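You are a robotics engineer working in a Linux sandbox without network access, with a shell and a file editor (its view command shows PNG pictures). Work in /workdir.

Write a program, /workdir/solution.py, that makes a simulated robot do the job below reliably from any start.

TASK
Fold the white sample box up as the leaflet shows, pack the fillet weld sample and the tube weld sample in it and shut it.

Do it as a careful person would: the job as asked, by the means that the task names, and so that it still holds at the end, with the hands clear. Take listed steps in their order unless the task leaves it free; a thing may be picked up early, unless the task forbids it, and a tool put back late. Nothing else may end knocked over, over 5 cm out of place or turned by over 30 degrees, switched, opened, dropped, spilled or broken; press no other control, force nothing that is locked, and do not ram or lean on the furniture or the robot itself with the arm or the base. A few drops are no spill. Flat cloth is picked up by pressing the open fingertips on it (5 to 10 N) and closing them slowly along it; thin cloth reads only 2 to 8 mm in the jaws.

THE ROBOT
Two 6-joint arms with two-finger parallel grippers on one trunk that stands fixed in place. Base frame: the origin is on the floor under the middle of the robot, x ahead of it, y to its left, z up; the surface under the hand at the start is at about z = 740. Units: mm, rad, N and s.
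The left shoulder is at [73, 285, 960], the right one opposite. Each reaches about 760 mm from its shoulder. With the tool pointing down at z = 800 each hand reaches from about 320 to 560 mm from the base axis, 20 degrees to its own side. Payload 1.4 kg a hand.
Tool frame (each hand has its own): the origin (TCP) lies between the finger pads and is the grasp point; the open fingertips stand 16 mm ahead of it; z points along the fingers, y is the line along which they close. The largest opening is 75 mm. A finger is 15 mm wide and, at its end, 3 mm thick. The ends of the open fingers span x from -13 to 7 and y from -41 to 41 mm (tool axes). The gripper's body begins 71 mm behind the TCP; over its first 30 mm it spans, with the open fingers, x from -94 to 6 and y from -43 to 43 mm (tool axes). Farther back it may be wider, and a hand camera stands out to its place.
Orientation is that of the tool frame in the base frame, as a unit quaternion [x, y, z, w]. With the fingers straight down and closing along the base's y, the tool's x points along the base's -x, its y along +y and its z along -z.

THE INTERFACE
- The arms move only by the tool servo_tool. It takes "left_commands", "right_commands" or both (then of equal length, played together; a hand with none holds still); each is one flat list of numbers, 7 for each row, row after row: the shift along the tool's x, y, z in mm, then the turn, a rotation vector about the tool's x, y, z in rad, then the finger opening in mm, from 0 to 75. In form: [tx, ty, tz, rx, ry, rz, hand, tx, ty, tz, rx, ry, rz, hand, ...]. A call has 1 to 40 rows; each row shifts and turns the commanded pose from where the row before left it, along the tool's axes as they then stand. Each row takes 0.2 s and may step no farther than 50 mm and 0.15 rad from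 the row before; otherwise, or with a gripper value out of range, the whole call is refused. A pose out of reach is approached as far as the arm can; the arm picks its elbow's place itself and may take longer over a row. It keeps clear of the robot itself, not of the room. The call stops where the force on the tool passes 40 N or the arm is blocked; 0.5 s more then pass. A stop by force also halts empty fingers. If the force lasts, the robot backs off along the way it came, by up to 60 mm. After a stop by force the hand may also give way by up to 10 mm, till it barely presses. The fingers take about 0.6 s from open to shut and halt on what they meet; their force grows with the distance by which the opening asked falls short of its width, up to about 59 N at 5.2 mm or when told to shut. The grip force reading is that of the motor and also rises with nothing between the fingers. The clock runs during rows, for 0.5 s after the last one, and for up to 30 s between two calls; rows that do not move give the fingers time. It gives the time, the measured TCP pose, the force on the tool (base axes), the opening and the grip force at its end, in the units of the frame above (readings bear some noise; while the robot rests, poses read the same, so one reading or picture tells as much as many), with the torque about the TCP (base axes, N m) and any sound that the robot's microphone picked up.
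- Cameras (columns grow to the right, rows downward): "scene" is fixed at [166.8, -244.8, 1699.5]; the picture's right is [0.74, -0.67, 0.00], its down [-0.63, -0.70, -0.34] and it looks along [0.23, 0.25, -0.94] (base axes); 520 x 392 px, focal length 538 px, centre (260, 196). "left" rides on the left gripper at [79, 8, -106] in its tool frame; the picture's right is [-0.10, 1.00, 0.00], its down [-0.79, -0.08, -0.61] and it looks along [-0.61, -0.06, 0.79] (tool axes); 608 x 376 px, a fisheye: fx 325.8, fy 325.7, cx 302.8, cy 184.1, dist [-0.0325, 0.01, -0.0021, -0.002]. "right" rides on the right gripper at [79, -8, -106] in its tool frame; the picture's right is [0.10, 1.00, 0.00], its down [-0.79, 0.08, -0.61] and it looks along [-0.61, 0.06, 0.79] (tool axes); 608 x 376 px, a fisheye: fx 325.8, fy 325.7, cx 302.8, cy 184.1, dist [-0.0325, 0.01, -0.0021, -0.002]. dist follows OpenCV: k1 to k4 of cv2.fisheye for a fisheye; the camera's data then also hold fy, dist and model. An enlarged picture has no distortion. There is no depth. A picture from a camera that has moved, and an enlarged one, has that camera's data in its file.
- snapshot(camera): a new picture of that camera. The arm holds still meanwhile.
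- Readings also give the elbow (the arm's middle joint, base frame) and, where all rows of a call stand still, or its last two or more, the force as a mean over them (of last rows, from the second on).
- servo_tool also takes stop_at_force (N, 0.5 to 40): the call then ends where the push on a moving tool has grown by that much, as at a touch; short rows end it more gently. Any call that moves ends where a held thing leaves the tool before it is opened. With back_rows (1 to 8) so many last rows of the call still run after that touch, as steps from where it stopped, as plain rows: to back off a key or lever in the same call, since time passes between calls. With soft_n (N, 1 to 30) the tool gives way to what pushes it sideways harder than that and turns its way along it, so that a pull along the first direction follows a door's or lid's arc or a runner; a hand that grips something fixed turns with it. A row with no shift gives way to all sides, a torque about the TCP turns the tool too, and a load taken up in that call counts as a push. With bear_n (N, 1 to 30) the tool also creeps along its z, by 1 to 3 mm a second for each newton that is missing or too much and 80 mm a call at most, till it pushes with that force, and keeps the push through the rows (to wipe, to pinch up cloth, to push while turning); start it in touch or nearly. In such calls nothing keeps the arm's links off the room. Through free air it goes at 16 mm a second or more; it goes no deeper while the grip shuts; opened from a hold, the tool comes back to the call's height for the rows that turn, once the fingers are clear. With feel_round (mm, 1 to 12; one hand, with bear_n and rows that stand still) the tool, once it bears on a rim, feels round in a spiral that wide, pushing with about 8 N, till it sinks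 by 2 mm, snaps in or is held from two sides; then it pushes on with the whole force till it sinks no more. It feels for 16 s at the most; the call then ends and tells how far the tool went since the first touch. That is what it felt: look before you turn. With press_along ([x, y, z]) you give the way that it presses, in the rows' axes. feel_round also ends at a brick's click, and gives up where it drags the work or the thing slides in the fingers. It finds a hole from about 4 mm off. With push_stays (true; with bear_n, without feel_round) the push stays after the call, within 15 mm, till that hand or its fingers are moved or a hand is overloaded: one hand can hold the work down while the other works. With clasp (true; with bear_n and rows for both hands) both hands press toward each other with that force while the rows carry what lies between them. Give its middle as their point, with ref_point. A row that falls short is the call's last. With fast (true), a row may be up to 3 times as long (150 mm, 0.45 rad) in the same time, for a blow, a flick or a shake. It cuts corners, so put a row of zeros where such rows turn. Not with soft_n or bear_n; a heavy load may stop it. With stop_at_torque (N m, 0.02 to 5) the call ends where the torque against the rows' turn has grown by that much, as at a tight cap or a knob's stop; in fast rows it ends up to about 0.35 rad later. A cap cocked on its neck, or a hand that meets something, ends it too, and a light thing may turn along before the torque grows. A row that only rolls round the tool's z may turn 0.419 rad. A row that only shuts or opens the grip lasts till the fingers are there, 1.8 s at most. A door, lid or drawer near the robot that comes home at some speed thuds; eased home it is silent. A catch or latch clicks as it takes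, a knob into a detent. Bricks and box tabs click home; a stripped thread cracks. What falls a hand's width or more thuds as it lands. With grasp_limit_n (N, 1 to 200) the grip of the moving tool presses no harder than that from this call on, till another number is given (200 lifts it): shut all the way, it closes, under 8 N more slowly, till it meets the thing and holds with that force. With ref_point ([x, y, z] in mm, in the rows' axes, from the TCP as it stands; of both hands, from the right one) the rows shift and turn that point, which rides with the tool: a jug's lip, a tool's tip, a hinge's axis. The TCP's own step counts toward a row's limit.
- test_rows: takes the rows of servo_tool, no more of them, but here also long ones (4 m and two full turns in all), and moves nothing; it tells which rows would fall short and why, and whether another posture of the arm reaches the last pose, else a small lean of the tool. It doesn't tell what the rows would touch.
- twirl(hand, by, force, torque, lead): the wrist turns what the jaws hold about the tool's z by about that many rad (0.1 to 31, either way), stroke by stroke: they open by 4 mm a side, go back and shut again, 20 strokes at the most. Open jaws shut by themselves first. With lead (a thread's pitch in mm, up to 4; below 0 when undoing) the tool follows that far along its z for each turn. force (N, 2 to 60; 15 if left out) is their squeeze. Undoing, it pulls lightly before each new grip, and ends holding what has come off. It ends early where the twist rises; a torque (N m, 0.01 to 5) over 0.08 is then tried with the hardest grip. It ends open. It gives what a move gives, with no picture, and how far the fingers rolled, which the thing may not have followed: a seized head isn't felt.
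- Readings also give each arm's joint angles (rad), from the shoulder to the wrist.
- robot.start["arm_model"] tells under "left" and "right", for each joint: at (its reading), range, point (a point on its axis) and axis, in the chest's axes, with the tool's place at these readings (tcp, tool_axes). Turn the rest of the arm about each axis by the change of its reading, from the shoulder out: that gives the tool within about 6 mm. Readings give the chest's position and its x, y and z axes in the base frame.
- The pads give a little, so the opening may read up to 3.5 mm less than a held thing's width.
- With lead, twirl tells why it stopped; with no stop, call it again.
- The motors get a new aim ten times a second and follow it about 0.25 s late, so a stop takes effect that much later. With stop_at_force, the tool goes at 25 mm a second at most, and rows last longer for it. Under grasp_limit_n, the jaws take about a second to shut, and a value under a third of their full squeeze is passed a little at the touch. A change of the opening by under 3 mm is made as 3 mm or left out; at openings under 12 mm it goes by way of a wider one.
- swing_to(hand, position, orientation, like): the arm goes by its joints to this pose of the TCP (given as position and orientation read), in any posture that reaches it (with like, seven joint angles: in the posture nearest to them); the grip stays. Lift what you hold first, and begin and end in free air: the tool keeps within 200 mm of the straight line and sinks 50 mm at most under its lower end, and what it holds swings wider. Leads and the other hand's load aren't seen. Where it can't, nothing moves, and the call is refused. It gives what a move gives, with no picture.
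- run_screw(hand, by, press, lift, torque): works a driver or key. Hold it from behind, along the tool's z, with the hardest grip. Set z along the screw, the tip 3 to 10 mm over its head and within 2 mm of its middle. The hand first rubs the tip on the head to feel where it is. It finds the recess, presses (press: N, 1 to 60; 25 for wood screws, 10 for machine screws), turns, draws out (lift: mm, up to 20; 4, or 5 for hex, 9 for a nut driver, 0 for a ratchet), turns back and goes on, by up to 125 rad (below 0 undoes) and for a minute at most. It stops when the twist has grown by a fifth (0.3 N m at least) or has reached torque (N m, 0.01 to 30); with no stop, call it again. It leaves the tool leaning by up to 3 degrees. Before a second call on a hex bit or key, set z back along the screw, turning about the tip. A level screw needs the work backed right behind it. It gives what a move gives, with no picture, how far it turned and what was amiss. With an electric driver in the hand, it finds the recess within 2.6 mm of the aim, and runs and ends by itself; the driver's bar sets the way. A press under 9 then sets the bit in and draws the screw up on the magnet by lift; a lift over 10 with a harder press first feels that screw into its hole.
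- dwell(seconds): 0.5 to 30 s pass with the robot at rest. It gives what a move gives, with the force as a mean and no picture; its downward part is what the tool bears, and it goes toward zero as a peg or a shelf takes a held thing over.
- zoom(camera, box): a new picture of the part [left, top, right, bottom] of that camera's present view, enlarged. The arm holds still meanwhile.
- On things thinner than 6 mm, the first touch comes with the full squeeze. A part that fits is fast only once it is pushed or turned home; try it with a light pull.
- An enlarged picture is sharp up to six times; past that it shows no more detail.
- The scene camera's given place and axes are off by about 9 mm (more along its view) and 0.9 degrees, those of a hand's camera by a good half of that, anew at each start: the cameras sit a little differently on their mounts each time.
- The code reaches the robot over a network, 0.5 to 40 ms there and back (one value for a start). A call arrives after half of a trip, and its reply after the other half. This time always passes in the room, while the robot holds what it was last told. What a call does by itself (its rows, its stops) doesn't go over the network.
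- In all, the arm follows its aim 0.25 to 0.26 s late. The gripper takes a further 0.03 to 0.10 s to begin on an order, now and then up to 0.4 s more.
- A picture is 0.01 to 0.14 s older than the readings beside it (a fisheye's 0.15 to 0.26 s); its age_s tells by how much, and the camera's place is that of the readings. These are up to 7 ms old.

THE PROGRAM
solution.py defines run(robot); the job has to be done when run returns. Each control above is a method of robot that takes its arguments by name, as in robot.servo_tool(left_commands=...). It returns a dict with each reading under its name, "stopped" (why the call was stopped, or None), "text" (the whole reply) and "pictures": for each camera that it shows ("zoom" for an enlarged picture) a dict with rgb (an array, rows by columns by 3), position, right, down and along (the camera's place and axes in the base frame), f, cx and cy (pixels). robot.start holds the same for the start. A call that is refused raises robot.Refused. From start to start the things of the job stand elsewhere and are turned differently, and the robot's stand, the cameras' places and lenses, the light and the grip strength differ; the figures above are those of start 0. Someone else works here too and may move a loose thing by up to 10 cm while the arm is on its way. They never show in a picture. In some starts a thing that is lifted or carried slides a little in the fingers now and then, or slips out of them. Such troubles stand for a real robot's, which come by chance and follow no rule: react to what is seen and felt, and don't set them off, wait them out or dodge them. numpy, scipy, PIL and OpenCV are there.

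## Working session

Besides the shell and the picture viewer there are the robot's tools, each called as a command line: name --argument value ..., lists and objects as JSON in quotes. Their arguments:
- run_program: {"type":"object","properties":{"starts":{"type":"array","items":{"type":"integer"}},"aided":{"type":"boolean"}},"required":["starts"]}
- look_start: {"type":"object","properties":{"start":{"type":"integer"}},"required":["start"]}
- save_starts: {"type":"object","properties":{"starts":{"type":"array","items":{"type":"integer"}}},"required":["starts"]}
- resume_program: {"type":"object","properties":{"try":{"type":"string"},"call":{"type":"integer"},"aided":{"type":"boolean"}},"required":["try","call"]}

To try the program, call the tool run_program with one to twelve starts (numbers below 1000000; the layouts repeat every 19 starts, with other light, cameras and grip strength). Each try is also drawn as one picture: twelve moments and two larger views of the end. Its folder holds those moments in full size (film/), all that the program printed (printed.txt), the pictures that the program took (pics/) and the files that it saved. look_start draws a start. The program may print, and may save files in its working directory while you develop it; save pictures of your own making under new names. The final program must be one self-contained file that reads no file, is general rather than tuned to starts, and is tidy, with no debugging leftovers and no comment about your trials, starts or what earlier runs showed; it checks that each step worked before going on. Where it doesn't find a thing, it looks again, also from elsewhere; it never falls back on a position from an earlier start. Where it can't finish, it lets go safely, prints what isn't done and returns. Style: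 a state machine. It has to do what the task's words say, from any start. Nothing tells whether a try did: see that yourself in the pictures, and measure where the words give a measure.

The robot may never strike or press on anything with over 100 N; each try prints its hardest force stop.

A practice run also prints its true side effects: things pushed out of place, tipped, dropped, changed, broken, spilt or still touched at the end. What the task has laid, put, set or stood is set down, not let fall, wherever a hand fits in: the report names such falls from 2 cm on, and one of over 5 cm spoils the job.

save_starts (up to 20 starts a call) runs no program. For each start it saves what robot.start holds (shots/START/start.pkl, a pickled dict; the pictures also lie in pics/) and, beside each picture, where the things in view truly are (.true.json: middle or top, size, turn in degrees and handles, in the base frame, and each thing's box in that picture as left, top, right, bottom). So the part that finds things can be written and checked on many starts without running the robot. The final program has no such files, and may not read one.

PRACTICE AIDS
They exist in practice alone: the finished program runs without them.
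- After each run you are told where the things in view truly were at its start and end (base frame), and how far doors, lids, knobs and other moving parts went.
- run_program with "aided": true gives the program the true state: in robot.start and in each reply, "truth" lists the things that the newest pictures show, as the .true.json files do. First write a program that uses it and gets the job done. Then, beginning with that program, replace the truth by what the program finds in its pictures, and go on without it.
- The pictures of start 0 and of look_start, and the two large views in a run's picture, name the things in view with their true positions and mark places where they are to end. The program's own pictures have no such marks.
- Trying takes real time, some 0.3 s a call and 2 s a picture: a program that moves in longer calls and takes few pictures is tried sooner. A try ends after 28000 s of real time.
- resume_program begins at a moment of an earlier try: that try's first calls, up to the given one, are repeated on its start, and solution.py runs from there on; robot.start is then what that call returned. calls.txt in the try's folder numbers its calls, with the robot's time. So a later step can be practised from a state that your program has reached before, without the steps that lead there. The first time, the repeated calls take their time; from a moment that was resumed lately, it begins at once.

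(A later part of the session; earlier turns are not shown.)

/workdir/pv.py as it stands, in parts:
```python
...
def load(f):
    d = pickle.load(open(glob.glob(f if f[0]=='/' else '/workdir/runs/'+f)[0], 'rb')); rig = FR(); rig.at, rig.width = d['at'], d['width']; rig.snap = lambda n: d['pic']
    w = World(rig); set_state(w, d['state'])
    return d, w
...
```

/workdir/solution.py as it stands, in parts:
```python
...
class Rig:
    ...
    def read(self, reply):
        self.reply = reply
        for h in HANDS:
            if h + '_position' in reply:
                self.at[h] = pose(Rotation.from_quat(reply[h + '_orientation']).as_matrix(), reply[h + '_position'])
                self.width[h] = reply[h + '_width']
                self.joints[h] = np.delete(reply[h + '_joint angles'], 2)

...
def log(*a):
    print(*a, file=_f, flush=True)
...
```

```bash
cd /workdir && sed -n 1,200p src/g_crew.py; sed -n '/def back_off/,$p' src/g_crew.py
```

```text
# ---- Two hands at work: one holds the box, the other makes a stroke.

OTHER = {'left': 'right', 'right': 'left'}
STANDBY = {h: pose(aim(-UP, [0, 1, 0]), [290, 330 * SIDE[h], 950]) for h in HANDS}
LOOKOUTS = {h: [pose(about(CROSSWISE, -tilt) @ aim(-UP, CROSSWISE), (x, y * SIDE[h], z))
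                for x, y, z, tilt in ((290, 330, 990, 0), (320, 130, 990, 0), (400, 260, 1060, 22))] for h in HANDS}
VIEW_DISTANCE = 125.0
HOLD_FORCE, DRAG_FORCE, TABLE_GRIP = 23.0, 8.0, 0.42
GUIDE_GAIN = np.array([0.12, 0.12, 0.35])  # N / mm
EASY, DRAG_COST = 20.0, 5.0
BETWEEN_ARMS = np.array([380.0, 0.0])
PLACES = np.array([(x, y, math.radians(yaw)) for x in range(300, 501, 25) for y in range(-175, 246, 35)
                   for yaw in range(-60, 61, 15)])
STEPS = np.array([(x, y, math.radians(yaw)) for x in range(-60, 61, 15) for y in range(-60, 61, 20) for yaw in (-8, 0, 8)])
DRAG_SPOTS = [(0, 0, 0), (30, 40, 0.5), (-30, 40, 0.5), (30, -40, 0.5), (-30, -40, 0.5)]
ROLL = ['front', 'top', 'inner', 'front ear+', 'front ear-']
FINGER_END = np.array([(x, y, z) for z, back, thick in ((16, -13, 3.2), (-8, -24, 9), (-24, -39, 16)) for x in (back, 7)
                       for y in (0, thick)], float)


def finger_at(place, R, opening=0.0, finger=0):
    """The tool pose that puts the end of one finger's pad (finger 1 or -1, or 0 for between them) at a place."""
    return pose(R, place - R @ (TIP + [0, finger * opening / 2, -0.5]))


def against(place, normal, R, opening, finger, gap=0.0):
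    """The tool pose at which a finger (0: both, shut), its end as high as a place, stands a gap off a steep plane there."""
    T = finger_at(place, R, opening, finger)
    hull = np.vstack([(FINGER_END + [0, opening / 2, 0]) * [1, s, 1] for s in ((finger,) if finger else (1, -1))])
    away = normal * [1, 1, 0] / (1 - normal[2] ** 2)
    return pose(p=away * (gap - dot(apply(T, hull) - place, normal).min())) @ T


def holding_turns():
    """Orientations for a shut hand that presses down, and what each costs."""
    turns, costs = [], []
    for lean in (0, 18, 32, 45):
        for toward in np.arange(0, 360, 30) if lean else (0,):
            for roll in np.radians(np.arange(0, 360, 30)):
                turns.append(about(level(math.radians(toward)), lean) @ aim(-UP, level(roll)))
                costs.append((lean / 22) ** 2)
    return np.array(turns), np.array(costs)


HOLD_TURNS, HOLD_COSTS = holding_turns()


def hovering(T, height, along=0.4):
    """A pose drawn back till it is this much higher: straight up (along = 0), along its fingers (1) or in between."""
    back = (1 - along) * UP - along * T[..., :3, 2]
    T = T.copy()
    T[..., :3, 3] += back * height / back[..., 2:]
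    return T


def hover(opening):
    """How high over a hold a hand comes and goes, and how far along its fingers."""
    return (50, 1.0) if opening else (70, 0.0)


def heading(way, later):
    return unit(apply(later.T, TIP) - apply(way.T, TIP))


def raised(hand, T, height):
    """A pose lifted to a height over the table, and drawn toward the arm's root as far as its reach demands."""
    T = pose(p=(0, 0, max(0, TABLE + height - T[2, 3]))) @ T
    home = unit((ROOT * [1, SIDE[hand], 1] - T[:3, 3]) * [1, 1, 0])
    for _ in range(4):
        T = pose(p=home * max(0, 20 - joints_for(hand, T)[1])) @ T
    return T


def remoteness(places, place):
    """How far the box's ends move between places, roughly."""
    return np.linalg.norm((places - place) * [1, 1, 170], axis=-1)


def detours(hand, start, goal):
    """Poses to pass through between two others, the plainest first."""
    yield []
    pairs = [[raised(hand, T, height) for T in (start, goal)] for height in (130, 190, 260)]
    yield from pairs
    yield from ([a, STANDBY[hand], b] for a, b in pairs)
    ends = joints_for(hand, np.array([start, goal, STANDBY[hand]]))[0]
    dice = np.random.default_rng(0)
    for k in range(60):
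        q = dice.dirichlet([1, 1, 0.7]) @ ends + dice.normal(0, [0.2, 0.15, 0.15, 0.25, 0.25, 0.5])
        middle = raised(hand, arm_at(hand, np.clip(q, JOINT_LOW + 0.3, JOINT_HIGH - 0.3))[0], 110)
        yield [pairs[0][0]] * (k % 2) + [middle] + [pairs[0][1]] * (k // 2 % 2)


def joint_path(hand, stops):
    """Tool poses, a row apart, on the way by the joints from stop to stop."""
    q = []
    for a, b in zip(stops, stops[1:]):
        T = arm_at(hand, np.linspace(a, b, 9))[0]
        shift = np.linalg.norm(np.diff(T[:, :3, 3], axis=0), axis=1).max()
        turn = np.linalg.norm(rotvec(np.swapaxes(T[:-1, :3, :3], 1, 2) @ T[1:, :3, :3]), axis=1).max()
        q += list(np.linspace(a, b, 1 + math.ceil(8 * max(shift / 36, turn / 0.12, 1e-3)))[1:])
    return arm_at(hand, np.array(q))[0]


class Stroke:
    """One way of doing a move: a hand, a cost and phases, lists of stops in the box frame from above the work to clear of it."""

    def __init__(self, hand, cost, *phases):
        self.hand, self.cost, self.phases = hand, cost, phases
        self.ways = [way for phase in phases for way in phase]
        self.style = (hand, *np.round(self.ways[0].T[:3, :3].ravel(), 1))

    def twist(self, pivots):
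        """The most that the stroke twists the box about each of these points (N mm)."""
        tips, pushes = np.array([apply(way.T, way.point) for way in self.ways]), np.array([way.push for way in self.ways])
        return np.abs(cross(tips - pivots[:, None], pushes)[..., 2]).max(1)


class Holds:
    """Tool poses in the box frame at which a hand could hold the box, with their costs.

    The hand comes with its fingers this far open, shuts them and pushes; the panels that it touches are no obstacles.
    It must also have room when it is shifted by any of its later moves."""

    def __init__(self, T, cost, push, opening=0.0, touched=()):
        self.T, self.cost, self.push, self.opening, self.touched = np.array(T), np.array(cost), push, opening, list(touched)
        self.later = []


def pressing(spots, push=-HOLD_FORCE * UP, height=CARD + 1, turns=slice(None)):
    """Shut fingertips on the card at one of these spots (x, y, cost)."""
    T = [pose(R, (x, y, height) - R @ TIP) for x, y, _ in spots for R in HOLD_TURNS[turns]]
    return Holds(T, [spot[2] + cost for spot in spots for cost in HOLD_COSTS[turns]], push, 0.0, ROLL * (height > 20))


def pinching(angles, walls, alongs, force):
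    """The fingers on both faces of one of these standing walls, at one of these places along it."""
    frames, T, costs = panel_poses(angles), [], []
    for wall, finger, along, (slant, cost) in itertools.product(walls, (1, -1), alongs,
                                                                both_ways((14, 0.5), (28, 1.5), (42, 3.5))):
        point, axis = (np.array([*v, 0.0]) for v in PANELS[wall][1:3])
        out = cross(UP, axis)
        place = point + 38 * out + along * np.abs(axis) + 3.3 * (wall == 'front') * UP
        T.append(frames[wall] @ finger_at(place, about(UP, slant) @ aim(-out, finger * UP)))
        costs.append(cost + abs(along - alongs[0]) / 60)
    return Holds(T, costs, -force * UP, 44.0, list(walls) + ROLL * ('front' in walls))


class Job:
    """Strokes that would each do a move, the ways to hold the box meanwhile, the panels touched and the angles passed.

    A touchy job fails if the box turns under the hold."""

    def __init__(self, strokes, holds, worked, sweep=(), touchy=False):
        self.strokes, self.holds, self.worked, self.sweep, self.touchy = strokes, holds, worked, sweep, touchy
        self.margin, self.refused = 0.0, []
        work = np.mean([stroke.ways[len(stroke.ways) // 2].T[:2, 3] for stroke in strokes], 0)
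        self.place = np.array([*(BETWEEN_ARMS - (work + holds.T[:, :2, 3].mean(0)) / 2), 0.0])


class Hold:
    """A hand that holds the box down; T is its true pose in the box frame, anchor its readings there."""

    def __init__(self, hand, T, push, opening):
        self.hand, self.T, self.push, self.opening, self.anchor = hand, T, push, opening, None

    def over(self, height=None):
        usual, along = hover(self.opening)
        return hovering(self.T, height or usual, along)


class Crew:
    """Both hands at work on the box: one holds it down while the other makes strokes."""

    def __init__(self, world):
        self.world, self.rig = world, world.rig
        self.hold, self.worker, self.worked, self.made = None, 'right', [], collections.defaultdict(list)

    def poses(self, hand, ways):
        B = self.world.box
        return Poses(self.world, hand, B @ np.array([w.T for w in ways]), np.array([w.opening for w in ways], float),
                     np.array([w.push for w in ways]) @ B[:3, :3].T, np.array([w.point for w in ways]))

    def readings(self, hand, ways):
        B = self.world.box
        return [Way(self.world.reading_for(hand, B @ w.T), w.opening, B[:3, :3] @ w.push, w.pace, w.point) for w in ways]

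    def card(self, but=(), **changes):
        """Points on the standing panels and on what is packed."""
        world = self.world
        return apply(world.box,
                     np.vstack([card_points({**world.angles, **changes}, but)] + [thing.points() for thing in world.packed]))

    def price(self, job, stroke):
        """A stroke's cost; one that was made before gives way to others."""
        return stroke.cost + 5 * sum(style == stroke.style for style, _ in self.made[job.worked[0]])

    def swept(self, job):
        """Points that the card passes in a job, in the box frame."""
    def back_off(self):
        """After a mishap: lifts the free hand clear of the box, then the one that holds it."""
        world, rig, hold = self.world, self.rig, self.hold
        self.hold = None
        if hold and spare_reach(hold.hand, rig.at[hold.hand]) >= 2:
            rig.play({hold.hand: [Way(rig.at[hold.hand], 0.0, -10 * UP)] * 3})
        for hand in sorted(HANDS, key=lambda h: bool(hold) and h == hold.hand):
            T, opening = world.tool(hand), max(rig.width[hand], 24.0 * (rig.width[hand] > 1.5))
            rise = min(TABLE + 120 - T[2, 3], 90.0)
            for along in (0.4, 1.0, 0.0) if rise > 0 else ():
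                rows = rig.track(hand, [Way(rig.at[hand], opening, pace=8),
                                        Way(world.reading_for(hand, hovering(T, rise, along)), pace=10)])
                spare = min(spare_reach(hand, row.T) for row in rows)
                if spare >= 2 and rig.could_play({hand: rows}) and not rig.play({hand: rows}):
                    break
            rows = self.route(hand, STANDBY[hand], opening)[1] if hold and hand != hold.hand else None
            if rows:
                rig.play({hand: rows})
        world.nudged(10.0, 4.0)
        for crease in self.worked:
            world.bent(crease, 20.0)
        self.worked = []

    def retire(self):
        """Lets go of the box and takes both hands away from it."""
        for _ in range(3):
            try:
                self.release()
                for hand in HANDS:
                    self.withdraw(hand)
                return
            except Trouble:
                self.back_off()

    def arrange(self, job):
        """Chooses a stroke, and has the box placed and held for it; None if the box has moved meanwhile."""
        cost, stroke, hold = self.choose(job)
        for _ in range(4):
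            place = self.better_place(job, cost) if cost > EASY else None
            if place is None:
                break
            self.shunt(place) if self.standing_walls() else self.drag(place)
            cost, stroke, hold = self.choose(job)
        if stroke is None:
            raise NoRoom(f'no room to work on the {job.worked[0]}')
        kept = self.hold and hold.hand == self.hold.hand and np.array_equal(hold.T, self.hold.T)
        if kept and np.linalg.norm(self.lack(hold.hand, hold)[:2]) < 14:
            return stroke
        self.release()
        return stroke if self.take_hold(hold) else None

    def prepare(self, job):
        """Brings a hand to the first stop of a stroke that the robot itself finds clear."""
        self.worked = []
        for _ in range(5):
            with contextlib.suppress(NoWay):
                stroke = self.arrange(job)
                if not stroke or not self.approach(stroke.hand, stroke.ways[0].T, stroke.ways[0].opening):
                    continue
                rows = self.rig.track(stroke.hand, self.readings(stroke.hand, stroke.ways))
                spare = min(spare_reach(stroke.hand, row.T) for row in rows)
                if spare > 3 and self.rig.could_play(self.with_hold(stroke.hand, rows)):
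                    self.worker, self.worked = stroke.hand, job.worked
                    self.made[job.worked[0]].append((stroke.style, self.world.belief.x[BOX].copy()))
                    self.world.nudged(4.0, 1.5)
                    return stroke
                job.refused.append((stroke.style, self.hold.T))
            job.margin += 7
        raise Trouble(f'the arms have no room at the {job.worked[0]}')

    def with_hold(self, hand, rows):
        """A hand's rows together with those in which the holding hand leans against its push."""
        if not self.hold or self.hold.hand == hand:
            return {hand: rows}
        push = self.world.box[:3, :3] @ self.hold.push
        return {hand: rows, self.hold.hand: [Way(self.hold.anchor, 0.0, push - 0.7 * row.push * [1, 1, 0]) for row in rows]}

    def perform(self, hand, ways, **options):
        """Plays stops given in the box frame."""
        stop = ways and self.rig.play(self.with_hold(hand, self.rig.track(hand, self.readings(hand, ways))), **options)
        if stop and stop != 'out of reach':
            raise Trouble(f'the {hand} hand was stopped at its work: {stop}')

    def together(self, ways):
        """Brings both hands to their stops at the same time."""
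        stop = self.rig.play({hand: self.rig.track(hand, self.readings(hand, [way])) for hand, way in ways.items()})
        if stop:
            raise Trouble(f'the hands were stopped at their work: {stop}')

    def lack(self, hand, way):
        """How far the fingertips are from a stop, in the box frame."""
        return apply(way.T, TIP) - apply(inv(self.world.box) @ self.world.tool(hand), TIP)

    def creep(self, hand, way, within=2.5):
        """Slides the fingertips over the table to a stop by force alone: a command far ahead of them would dig them in."""
        ahead = unit(way.push * [1, 1, 0])
        for extra in np.arange(0, 3, 0.6):
            short = max(0.0, self.lack(hand, way) @ ahead - 1.5)
            self.perform(hand, [way.changed(-short * ahead, extra * (ahead + 0.3 * UP))])
            if self.lack(hand, way) @ ahead < within:
                break

    def climb(self, hand, ways):
        """Takes a flap's edge along these stops, pushing harder along its arc where it lags; False if it slips off."""
        extra = 0.0
        for last, way in zip(ways, ways[1:]):
            ahead = heading(last, way)
            for _ in range(3):
                self.perform(hand, [way.changed(push=extra * ahead)])
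                lack = self.lack(hand, way)
                if np.linalg.norm(cross(lack, ahead)) > 20:
                    return False
                extra = np.clip(extra + 0.25 * lack @ ahead, -2, 5)
                if lack @ ahead < 6:
                    break
        return True

    def press(self, hand, ways, ahead):
        """Dwells at stops of growing force till the fingertips are as far ahead as they should be."""
        for way in ways:
            self.perform(hand, [way], rest=3)
            if self.lack(hand, way) @ ahead < 1:
                break

    def guide(self, hand, ways, within=6.0, most=5.0):
        """Plays stops one by one, pushing harder toward each till the fingertips are there; returns what the last one lacks."""
        extra = lack = np.zeros(3)
        for way in ways:
            for _ in range(3):
                self.perform(hand, [way.changed(push=extra)])
                lack = self.lack(hand, way)
                extra = np.clip(extra + lack * GUIDE_GAIN, -most, most)
                if np.linalg.norm(lack) < within:
                    break
        return lack
```

```bash
cd /workdir && cat > t71.py <<'EOF'
import sys, glob, pickle, re, math
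import numpy as np
TN={'S+':'right side','S-':'left side'}
E=[]
for run in sys.argv[1:]:
    for d in sorted(glob.glob('runs/%s_start*' % run)):
        txt = open(d + '/log.txt').read()
        shuts = [int(n) for n in re.findall(r'STATE (\d+) \S+ \S+ raise_lid', txt)]
        if not shuts: continue
        A = {}
        files = sorted(glob.glob(d + '/d*.pkl'), key=lambda f: int(re.search(r'/d(\d+)_', f).group(1)))
        for f in files[-45:]:
            n = int(re.search(r'/d(\d+)_', f).group(1))
            if n > shuts[0] + 12: break
            th = pickle.load(open(f, 'rb'))['truth']
            for k, v in TN.items():
                if v in th: A[k] = th[v]['now']
        b = pickle.load(open(d + '/ck_%d.pkl' % shuts[0], 'rb'))['w']['belief']; x = b['x']
        i = txt.index('shut_lid'); l = [s for s in txt[i:].split('\n') if s.startswith('   . ')][0]
        E += [(A['S+'], x[3]), (A['S-'], x[4])]
        print(d[5:], 'S %.1f %.1f' % (A['S+'], A['S-']), 'est', x[3:9].round(1)[[0, 1, 3]], l[5:110])
EOF
python3 -c "
import solution as s; print(s.CREASES)" ; rm -f log.txt; python3 t71.py 116 121 126
```

```text
['side+', 'side-', 'back ear+', 'back ear-', 'front ear+', 'front ear-', 'front', 'top', 'inner', 'back', 'lid', 'wing+', 'wing-', 'flap']
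116_start38 S 88.8 91.0 est [89.  89.4 93.6] l tip [ -5.9   5.7 130.8] w 0 miss [ 6  2 -3] felt [ 1  0 -1] | B=90 L=48
116_start45 S 89.9 91.1 est [89.8 89.3 93.4] l tip [ -1.1   3.9 127.8] w 0 miss [1 4 0] felt [0 0 0] | B=90 L=49
116_start46 S 91.3 89.9 est [90.7 90.1 93.4] l tip [  0.6   4.3 130.1] w 0 miss [-1  3 -2] felt [ 0  0 -1] | B=90 L=49
116_start47 S 90.0 89.4 est [89.7 89.5 93.1] l tip [ -3.2   2.8 130.8] w 0 miss [ 3  5 -3] felt [ 1  0 -1] | B=90 L=47
116_start48 S 88.9 89.5 est [89.2 89.4 93.4] l tip [ -1.4   3.9 132. ] w 0 miss [ 1  4 -4] felt [ 0  0 -2] | B=90 L=46 box=382,-167,741,1,0
116_start49 S 89.0 90.2 est [89.1 89.4 94. ] l tip [  0.1   4.7 134. ] w 0 miss [ 0  3 -6] felt [ 0 -1 -2] | B=90 L=47
116_start50 S 88.7 89.7 est [89.6 89.9 94.3] l tip [ -4.5   4.4 130.3] w 0 miss [ 5  3 -3] felt [ 0  1 -1] | B=90 L=49
116_start51 S 90.9 91.3 est [90.8 89.  94. ] l tip [ -5.4   6.4 124.5] w 0 miss [5 1 3] felt [0 2 1] | B=90 L=50 box=423,-102,741,7,0
116_start52 S 89.2 89.9 est [89.  90.7 93.8] l tip [ -1.8   5.6 131.7] w 0 miss [ 2  2 -4] felt [ 0 -1 -2] | fe-=91 B=90 L=47
121_start54 S 89.2 90.0 est [89.2 90.  93.5] l tip [ -5.6   4.3 126.3] w 0 miss [6 3 1] felt [0 2 1] | B=90 L=49
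121_start55 S 90.2 90.2 est [90.3 89.9 94.1] l tip [ -1.6   5.4 133.9] w 0 miss [ 1  2 -6] felt [ 0 -1 -3] | B=90 L=45
121_start56 S 91.0 89.7 est [90.8 89.3 93.6] l tip [ -1.6   6.1 129.6] w 0 miss [ 2  2 -2] felt [ 0  0 -2] | B=90 L=47 box=410,-174,741,0,0
121_start57 S 89.2 91.1 est [89.4 89.5 93.8] l tip [ -3.4   3.1 128.9] w 0 miss [ 3  5 -1] felt [0 1 0] | B=90 L=49
121_start58 S 88.9 90.2 est [89.7 90.3 93. ] l tip [ -1.3   6.8 130.3] w 0 miss [ 1  1 -3] felt [ 0 -1 -2] | B=90 L=44
121_start59 S 89.0 89.1 est [89.8 89.2 93.6] l tip [ -0.3   3.  129.1] w 0 miss [ 0  5 -2] felt [ 0 -1 -1] | B=90 L=49
121_start60 S 91.3 91.2 est [91.1 91.1 92.9] l tip [ -3.5   3.5 130. ] w 0 miss [ 3  4 -2] felt [ 0  1 -1] | B=90 L=48
121_start61 S 89.1 90.6 est [89.4 89.2 94.7] l tip [ -1.6   5.4 129.5] w 0 miss [ 2  2 -2] felt [ 0 -1 -2] | B=90 L=48
126_start71 S 88.9 88.8 est [88.9 89.4 93.8] l tip [ -3.    6.9 130.9] w 0 miss [ 3  1 -3] felt [ 0 -1 -2] | fe+=91 fe-=91 F=90 B=90 L=43
```

```bash
cd /workdir && grep -h -A4 'STATE.*shut_lid' runs/{101,106,111,116,121}_start*/log.txt >/dev/null; python3 - <<'EOF'
import glob,re,numpy as np
v=[]
for r in '101 106 111 116 121'.split():
  for f in glob.glob('/workdir/runs/%s_start*/log.txt'%r):
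    t=open(f).read()
    for m in re.finditer('STATE.*shut_lid',t):
        l=[s for s in t[m.start():].split('\n') if s.startswith('   . ')][0]
        x=[int(a) for a in re.search(r'miss \[([^\]]*)\]',l).group(1).split()]
        v.append(0.6*x[1]+0.8*x[2])
print(np.sort(np.round(v,1)))
EOF
sed -n '/^class Rig/,/def snap/p' src/b_rig.py; sed -n 1,24p src/h_strokes.py; sed -n '/def standing_walls/,/def standing(/p' src/g_crew.py; grep -n 'RIM_PUSH\|^RIM' src/*.py | head -4; grep -n 'STATE' runs/126_start71/log.txt | tail -16
```

```text
[-8.6 -3.8 -3.6 -3.2 -3.  -2.4 -2.  -2.  -1.8 -1.8 -1.8 -1.6 -1.2 -1.2
 -0.8 -0.8 -0.8 -0.6 -0.6 -0.6 -0.4 -0.4 -0.2 -0.   0.2  0.2  0.4  0.6
  0.8  0.8  1.   1.2  1.2  1.4  2.2  2.4  2.6  2.8  2.8  3.   4.2  4.6
  8.2 10. ]
class Rig:
    """The two arms, driven by absolute poses in terms of their readings, with the joints' friction led."""

    def __init__(self, robot):
        self.robot = robot
        self.at, self.width, self.joints = {}, {}, {}
        self.read(robot.start)
        self.goal = {h: self.at[h].copy() for h in HANDS}
        self.cmd = {h: self.at[h].copy() for h in HANDS}
        self.lead = {h: np.zeros(6) for h in HANDS}
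        self.trim = {h: np.zeros(6) for h in HANDS}
        self.push = {h: NO_PUSH for h in HANDS}
        self.opening = {h: float(self.width[h]) for h in HANDS}
        self.clicks = 0

    def read(self, reply):
        self.reply = reply
        for h in HANDS:
            if h + '_position' in reply:
                self.at[h] = pose(Rotation.from_quat(reply[h + '_orientation']).as_matrix(), reply[h + '_position'])
                self.width[h] = reply[h + '_width']
                self.joints[h] = np.delete(reply[h + '_joint angles'], 2)

    def row(self, hand, way):
        q = joints_for(hand, way.T)[0]
        change = wrap(q - joints_for(hand, self.goal[hand])[0])
        self.lead[hand] = np.clip(self.lead[hand] + LAG_GAIN * change, LAG_LOW, LAG_HIGH)
        self.trim[hand] = self.trim[hand] * math.exp(-np.abs(change).max() / 0.5)
        bent = loaded(hand, q, way.push, way.point) - q
        bent *= MOST_OFFSET / max(MOST_OFFSET, np.linalg.norm(arm_at(hand, q + bent)[0][:3, 3] - way.T[:3, 3]))
        step = inv(self.cmd[hand]) @ arm_at(hand, q + bent + self.lead[hand] + self.trim[hand])[0]
        shift, turn = step[:3, 3], rotvec(step[:3, :3])
        shift = shift * min(1.0, 49.5 / max(np.linalg.norm(shift), 1e-9))
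        turn = turn * min(1.0, 0.149 / max(np.linalg.norm(turn), 1e-9))
        self.cmd[hand] = self.cmd[hand] @ pose(rot(turn), shift)
        self.goal[hand], self.opening[hand], self.push[hand] = way.T.copy(), way.opening, way.push
        return [float(v) for v in (*shift, *turn, min(75.0, max(0.0, way.opening)))]

    def play(self, tracks, rest=1, **options):
        """Plays rows given as {hand: [Way, ...]}; returns why it stopped, or None."""
        for h, track in tracks.items():
            if min(spare_reach(h, way.T) for way in track) < 2:
                raise Trouble(f'the {h} hand cannot reach')
        first, count, halts = 0, max(len(t) for t in tracks.values()) + rest, 0
        while first < count:
            span = range(first, min(first + 40, count))
            commands = {h + '_commands': [v for i in span for v in self.row(h, track[min(i, len(track) - 1)])]
                        for h, track in tracks.items()}
            self.read(self.robot.servo_tool(**commands, **options))
            self.clicks += sum(line.count('click') for line in self.reply['text'].splitlines() if 'heard' in line)
            stop, short = self.reply['stopped'], [h for h in tracks if f'{h} hand out of reach' in self.reply['text']]
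            for h in HANDS if stop else short:
                self.lose_track(h)
            row = re.search(r'row (\d+).*left the tool', stop or '')
            if row and halts < 3:  # Card that springs off the fingers is no reason to stop.
                first, halts = first + max(int(row[1]) - 2, 0), halts + 1
            elif stop or short:
                return stop or 'out of reach'
            else:
                first = span.stop
        return None

    def could_play(self, tracks):
        """Asks the robot whether these rows are clear of its own body and within its reach; nothing moves."""
        trial, commands = copy.copy(self), {}
        vars(trial).update({name: dict(value) for name, value in vars(self).items() if isinstance(value, dict)})
        for h, track in tracks.items():
            last, rows, stride = self.cmd[h], [], math.ceil(len(track) / 40)
            for left, way in zip(range(len(track) - 1, -1, -1), track):
                opening = trial.row(h, way)[-1]
                if left % stride == 0:
                    step, last = inv(last) @ trial.cmd[h], trial.cmd[h]
                    rows += [float(v) for v in (*step[:3, 3], *rotvec(step[:3, :3]), opening)]
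            commands[h + '_commands'] = rows
        try:
            return 'would fall short' not in self.robot.test_rows(**commands)['text']
        except self.robot.Refused:
            return False

    def lose_track(self, hand):
        """The robot has put its own command in place of ours: start again from the readings."""
        self.goal[hand], self.push[hand], self.trim[hand] = self.at[hand].copy(), NO_PUSH, np.zeros(6)
        self.cmd[hand] = arm_at(hand, joints_for(hand, self.at[hand])[0] + self.lead[hand])[0]

    def track(self, hand, ways):
        """Rows from the last goal through these stops."""
        rows = []
        last = Way(self.goal[hand], self.opening[hand], self.push[hand])
        for way in ways:
            opening = last.opening if way.opening is None else way.opening
            shift = np.linalg.norm(way.T[:3, 3] - last.T[:3, 3]) + abs(opening - last.opening) / 2
            angle = np.linalg.norm(rotvec(last.T[:3, :3].T @ way.T[:3, :3]))
            n = math.ceil(max(1, shift / way.pace, angle / 0.12, np.linalg.norm(way.push - last.push) / 2.5))
            rows += [Way(blend(last.T, way.T, s), last.opening + s * (opening - last.opening),
                         last.push + s * (way.push - last.push), point=way.point) for s in np.arange(1, n + 1) / n]
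            last = rows[-1]
        return rows

    def move(self, hand, *ways, rest=1, **options):
        return self.play({hand: self.track(hand, ways)}, rest, **options)

    def miss(self, hand):
        return self.goal[hand][:3, 3] - self.at[hand][:3, 3]

    def settle(self, hand, within=1.0, tries=3):
        """In free air, takes out what friction has left between the goal and the readings."""
        for _ in range(tries):
            goal, miss = self.goal[hand], np.linalg.norm(self.miss(hand))
            if miss > 6 or np.linalg.norm(rotvec(goal[:3, :3].T @ self.at[hand][:3, :3])) > 0.03:
                self.lose_track(hand)
                self.move(hand, Way(goal))
                continue
            if miss < within:
                break
            error = wrap(joints_for(hand, self.goal[hand])[0] - joints_for(hand, self.at[hand])[0])
            lead = np.clip(self.lead[hand] + LAG_GAIN * error, LAG_LOW, LAG_HIGH)
            self.trim[hand] = self.trim[hand] + 0.8 * error * (np.abs(lead - self.lead[hand]) < np.abs(error))
            self.lead[hand] = lead
            self.move(hand, Way(self.goal[hand]))

    def snap(self, camera):


# ---- The strokes that fold the box, in the box frame.

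CREASE_MOMENT, EAR_MOMENT = 200.0, 75.0  # N mm


def grips(out, leans=((0, 0.0),), slants=((0, 0.0),)):
    """Hands and orientations that close along out: hand, R, the finger on that side, cost.

    With a lean the fingertips lead against out; with a slant they lead sideways."""
    across = cross(out, UP)
    for hand in HANDS:
        for finger in (1, -1):
            for lean, lean_cost in leans:
                for slant, slant_cost in slants:
                    yield hand, about(across, -lean) @ about(out, slant) @ aim(-UP, finger * out), finger, lean_cost + slant_cost


def both_ways(*pairs):
    return [(0, 0.0)] + [(s * value, cost) for value, cost in pairs for s in (1, -1)]


def edge_squeeze(length):
    def standing_walls(self):
        return [name for name in ('side+', 'side-', 'front') if self.world.angles[name] > 70]

    def shunt(self, place):
        """Slides and turns the box over the table by a standing wall."""
        world, home, best = self.world, self.world.belief.x[BOX].copy(), (np.inf, None)
        self.release()
        boxes = np.array([box_pose(x) for x in np.linspace(home, place, 2 + int(remoteness(place, home) / 25))])
        for hand, wall in itertools.product(HANDS, self.standing_walls()):
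            holds = pinching(world.angles, [wall], (0, 30, -30), 1.0)
            card = self.card(holds.touched)
            for T, cost in zip(holds.T, holds.cost):
                hold = Hold(hand, T, holds.push, holds.opening)
                poses = Poses(world, hand, np.concatenate([boxes @ T, boxes[[0, -1]] @ hold.over()]), hold.opening, NO_PUSH)
                room = poses.room.min()
                if room > 0:
                    room = min(room, poses.pick([0]).gap_to(card, 8)[0], poses.gap_to(world.clutter).min())
                best = min(best, (cost + tightness(room), hold), key=lambda entry: entry[0])
        hold = best[1]
        if hold is None:
            if remoteness(place, home) < 50:
                raise Trouble('no hand can move the box')
            return self.shunt((home + place) / 2)
        if not self.take_hold(hold):
            return
        hand = hold.hand
        held = inv(world.tool(hand)) @ world.box
        self.rig.move(hand, *[Way(world.reading_for(hand, B @ inv(held)), 0.0, -UP, 14) for B in boxes[1:]], rest=2)
        B = world.tool(hand) @ held
        world.belief.x[BOX] = B[0, 3], B[1, 3], math.atan2(B[1, 0], B[0, 0])
        world.nudged(4.0, 2.0)
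        hold.anchor = self.rig.at[hand].copy()
        self.let_go()
        self.inspect(hand)

    def drag(self, place):
        """Slides the flat blank over the table under one hand's fingertips."""
        world, best = self.world, (np.inf, None)
        shift = (place - world.belief.x[BOX]) * [1, 1, 0]
        self.release()
        for hand in HANDS:
            T, poses, cost = self.free_holds(hand, pressing(DRAG_SPOTS, -DRAG_FORCE * UP), self.card())
            for part in (0.5, 1.0):
                later = Poses(world, hand, pose(p=part * shift) @ poses.T, 0.0,
                              -DRAG_FORCE * UP + TABLE_GRIP * DRAG_FORCE * unit(shift))
                poses.room = np.minimum.reduce([poses.room, later.room, later.gap_to(world.clutter)])
            total = cost + tightness(poses.room)
            if len(T) and total.min() < best[0]:
                best = (total.min(), Hold(hand, T[total.argmin()], -DRAG_FORCE * UP, 0.0))
        hold = best[1]
        if hold is None:
            if np.linalg.norm(shift) < 50:
                raise Trouble('no hand can slide the box')
            return self.drag(place - shift / 2)
        if not self.take_hold(hold):
            return
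        hand, start = hold.hand, world.tool(hold.hand)[:3, 3]
        way = world.reading_for(hand, pose(p=shift) @ world.tool(hand))
        pull = DRAG_FORCE * (TABLE_GRIP * unit(shift) - UP)
        self.rig.move(hand, Way(hold.anchor, 0.0, pull), Way(way, 0.0, pull, 12), rest=2)
        lack = np.clip(self.rig.miss(hand) @ unit(shift), 0, 30)
        self.rig.move(hand, Way(way, 0.0, pull + 0.12 * lack * unit(shift)), rest=3)
        hold.anchor = self.rig.at[hand].copy()
        world.belief.x[:2] += (world.tool(hand)[:3, 3] - start)[:2]
        world.nudged(8.0, 5.0)
        self.let_go()
        self.inspect(hand)

    def release(self):
        if self.hold:
            self.withdraw(OTHER[self.hold.hand])
            self.let_go()

    def nearer_hand(self):
        return min(HANDS, key=lambda hand: np.linalg.norm(self.world.box[:3, 3] - STANDBY[hand][:3, 3]))

    def standing(self, hand):
src/h_strokes.py:251:RIM = 62.0
src/h_strokes.py:252:RIM_PUSH = np.array([0.0, 3.0, -14.0])
src/h_strokes.py:262:    rim = pressing([(x, -78.5, abs(x) / 30) for x in (0, 25, -25)], RIM_PUSH, RIM, HOLD_TURNS[:, 1, 2] > 0.45)
116:STATE 316 t555 cpu71 fold front
131:STATE 358 t627 cpu80 nudge side+
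137:STATE 374 t660 cpu82 nudge side-
147:STATE 398 t726 cpu105 roll_front
158:STATE 437 t813 cpu120 pack
164:STATE 462 t866 cpu124 pack
170:STATE 479 t898 cpu126 fold wing+
184:STATE 517 t969 cpu141 fold wing-
198:STATE 560 t1071 cpu178 fold wing-
208:STATE 590 t1129 cpu200 fold wing-
221:STATE 629 t1209 cpu228 fold wing-
230:STATE 654 t1242 cpu232 fold flap
240:STATE 687 t1290 cpu234 fold flap
250:STATE 717 t1328 cpu237 raise_lid
268:STATE 759 t1405 cpu245 shut_lid
300:STATE 811 t1516 cpu257 check_lid
```

```bash
cd /workdir && sed -n 184,250p runs/126_start71/log.txt | cut -c1-170; sed -n '/^def take_round/,/^def roll/p' src/j_steps.py; sed -n '/^def edge_squeeze/,/^class/p' src/h_strokes.py; sed -n '/^def loaded/,/^def spare_turn/p' src/b_rig.py; grep -n 'offset' src/f_plan.py
```

```text
STATE 517 t969 cpu141 fold wing-
 SHUNT [ 478.4 -154.2   22.4]
  look 523 r 0.77/224 err [-4  0  0] 
  look 528 r 0.74/231 err [-5  3  0] 
  -> box=476,-155,741,22,0
  look 533 l 0.87/184 err [-5  2  0] 
  look 538 r 0.97/96 err [-5  2  0] 
 job 539 r z[  2   0 -10] x[ -2 -10   0] hold [ 15 280] z[-3 -5 -8] 
   touch 3.7 off [-10   1   1]
   crept [0 3 2]
   !! call 552 servo_tool stopped in row 3 (right hand): the arm was blocked (hand on something outside); the commanded pose is now the measured one :: stopped in row 3 (
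 TROUBLE 552 the right hand was stopped at its work: stopped in row 3 (right hand): the arm was blocked (hand on something outside); the commanded pose is now the measure
  look 560 r 0.95/197 err [-4 -2  1] 
  =  | est 
STATE 560 t1071 cpu178 fold wing-
  look 563 l 0.87/185 err [-6  0  1] 
  look 568 r 0.95/98 err [-4  1  0] 
 job 569 r z[  2   0 -10] x[ -2 -10   0] hold [ 15 280] z[-3 -5 -8] 
   touch 3.8 off [-11  -1   1]
   crept [0 3 3]
   !! call 582 servo_tool stopped in row 3 (right hand): the arm was blocked (hand on something outside); the commanded pose is now the measured one :: stopped in row 3 (
 TROUBLE 582 the right hand was stopped at its work: stopped in row 3 (right hand): the arm was blocked (hand on something outside); the commanded pose is now the measure
  look 590 r 0.94/196 err [-4 -1  1] 
  =  | est 
STATE 590 t1129 cpu200 fold wing-
 SHUNT [ 531.6 -196.4   30.6]
  look 595 r 0.70/205 err [-5  0  1] 
  look 600 r 0.81/204 err [-6 -2  0] 
  -> box=536,-189,741,31,0
  look 605 l 0.94/111 err [-6 -1  0] 
  look 610 r 0.91/123 err [-6  1  0] 
 job 611 r z[  2   0 -10] x[ 2 10  0] hold [ 15 280] z[-5 -3 -8] 
   touch 3.7 off [-11  -1   1]
   crept [19  2 11]
  look 626 r 0.95/119 err [-7  1  0] w-? 
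  look 629 r 0.92/221 err [-7  1  0] 
  = box=536,-189,742,31,0 | est 
STATE 629 t1209 cpu228 fold wing-
  look 632 r 0.93/134 err [-7  1  0] 
 job 633 r z[  2   0 -10] x[ 2 10  0] hold [ 15 280] z[-5 -3 -8] 
   touch 4.1 off [-10  -2   1]
   crept [0 0 4]
   under: [ 0  0 -3] w-=7 | rise 6 [3 2 6] w-=94 
   top [4 0 1]  w-=172 box=536,-189,741,31,0
  look 654 r 0.93/160 err [-5  1  0] 
  = w-=90 box=536,-189,742,31,0 | est w-=90
STATE 654 t1242 cpu232 fold flap
  look 662 r 0.89/193 err [-6  2  0] 
  look 667 l 0.91/143 err [-5  1  0] 
 job 668 l z[  0  -2 -10] x[-10   2   0] hold [  0 195] z[ 0  5 -8] 
   touch 3.3 off [-1 11  1]
   crept [2 1 2]
   !! call 679 servo_tool stopped in row 3 (left hand): the arm was blocked (hand on something outside); the commanded pose is now the measured one :: stopped in row 3 (l
 TROUBLE 679 the left hand was stopped at its work: stopped in row 3 (left hand): the arm was blocked (hand on something outside); the commanded pose is now the measured 
  look 687 l 0.93/122 err [-5  5  0] 
  = box=536,-189,741,31,0 | est 
STATE 687 t1290 cpu234 fold flap
  look 690 r 0.90/221 err [-7  3  0] 
  look 695 l 0.94/95 err [-6  1  0] 
 job 696 l z[  0  -2 -10] x[-10  -2   0] hold [  0 180] z[  3   2 -10] 
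   touch 4.1 off [ 1 10  1]
   crept [3 1 3]
   under: [1 0 0] fl=13 | rise 5 [ 1 -6  4] fl=96 
   top [  3 -15  -2]  fl=146
  look 717 l 0.82/158 err [-5  1  0] 
  = fl=74 | est fl=75
STATE 717 t1328 cpu237 raise_lid
def take_round(crew, hand, rise, over, press, back):
    """Takes a flap round with a finger that is behind it; False if it slips off."""
    if not crew.climb(hand, rise):
        return give_up(crew, hand, rise[-1])
    crew.perform(hand, over)
    if press:
        crew.press(hand, press, heading(*over[-2:]))
    crew.perform(hand, back)
    return True


def give_up(crew, hand, way):
    crew.perform(hand, [Way(pose(p=40 * UP) @ way.T, way.opening, pace=14)])
    return False


def push(crew, job):
    """Takes a flap round that stands off the table."""
    stroke = crew.prepare(job)
    hand, (behind, rise, *others) = stroke.hand, stroke.phases
    crew.perform(hand, behind)
    crew.guide(hand, rise[:1])
    return take_round(crew, hand, rise, *others)


def lift(crew, job):
    """Takes a flat flap up by its edge; False if the finger did not get under it or slipped off."""
    stroke = crew.prepare(job)
    hand, (near, edge, walk, rise, *others) = stroke.hand, stroke.phases
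    crew.perform(hand, near)
    crew.rig.settle(hand)
    for way in edge[:2]:
        crew.perform(hand, [way])
    shift = UP * np.clip(-crew.lack(hand, edge[1])[2] - 1, -5, 5)  # How much sooner than reckoned the finger met the table.
    crew.creep(hand, edge[2].changed(shift))
    for way in walk:
        crew.perform(hand, [way.changed(shift)])
    lack = crew.lack(hand, walk[-1].changed(shift))
    if np.linalg.norm(lack) > 16:
        return give_up(crew, hand, walk[-1])
    shift -= lack * [1, 1, 0] * 0.7  # The box has given way, and the finger must keep its squeeze on the edge.
    return take_round(crew, hand, [way.changed(shift) for way in rise], *others)


def roll(crew, job):
def edge_squeeze(length):
    """The push on a flap's edge at which friction takes it up against its crease."""
    return max(4.5, 1.65 * CREASE_MOMENT / length)


class Flap:
def loaded(hand, q, push, point=TIP):
    """The joint command that makes a point of the tool push with a force while the joints stand at q."""
    return q + dot(tip_jacobian(hand, q, point), push[..., None, :]) / STIFFNESS


def spare_turn(q):
103:        offset = np.linalg.norm(self.asked[:, 0] - self.read[:, 0], axis=1)
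105:                                       (MOST_OFFSET + 35 - offset) / 2,
```

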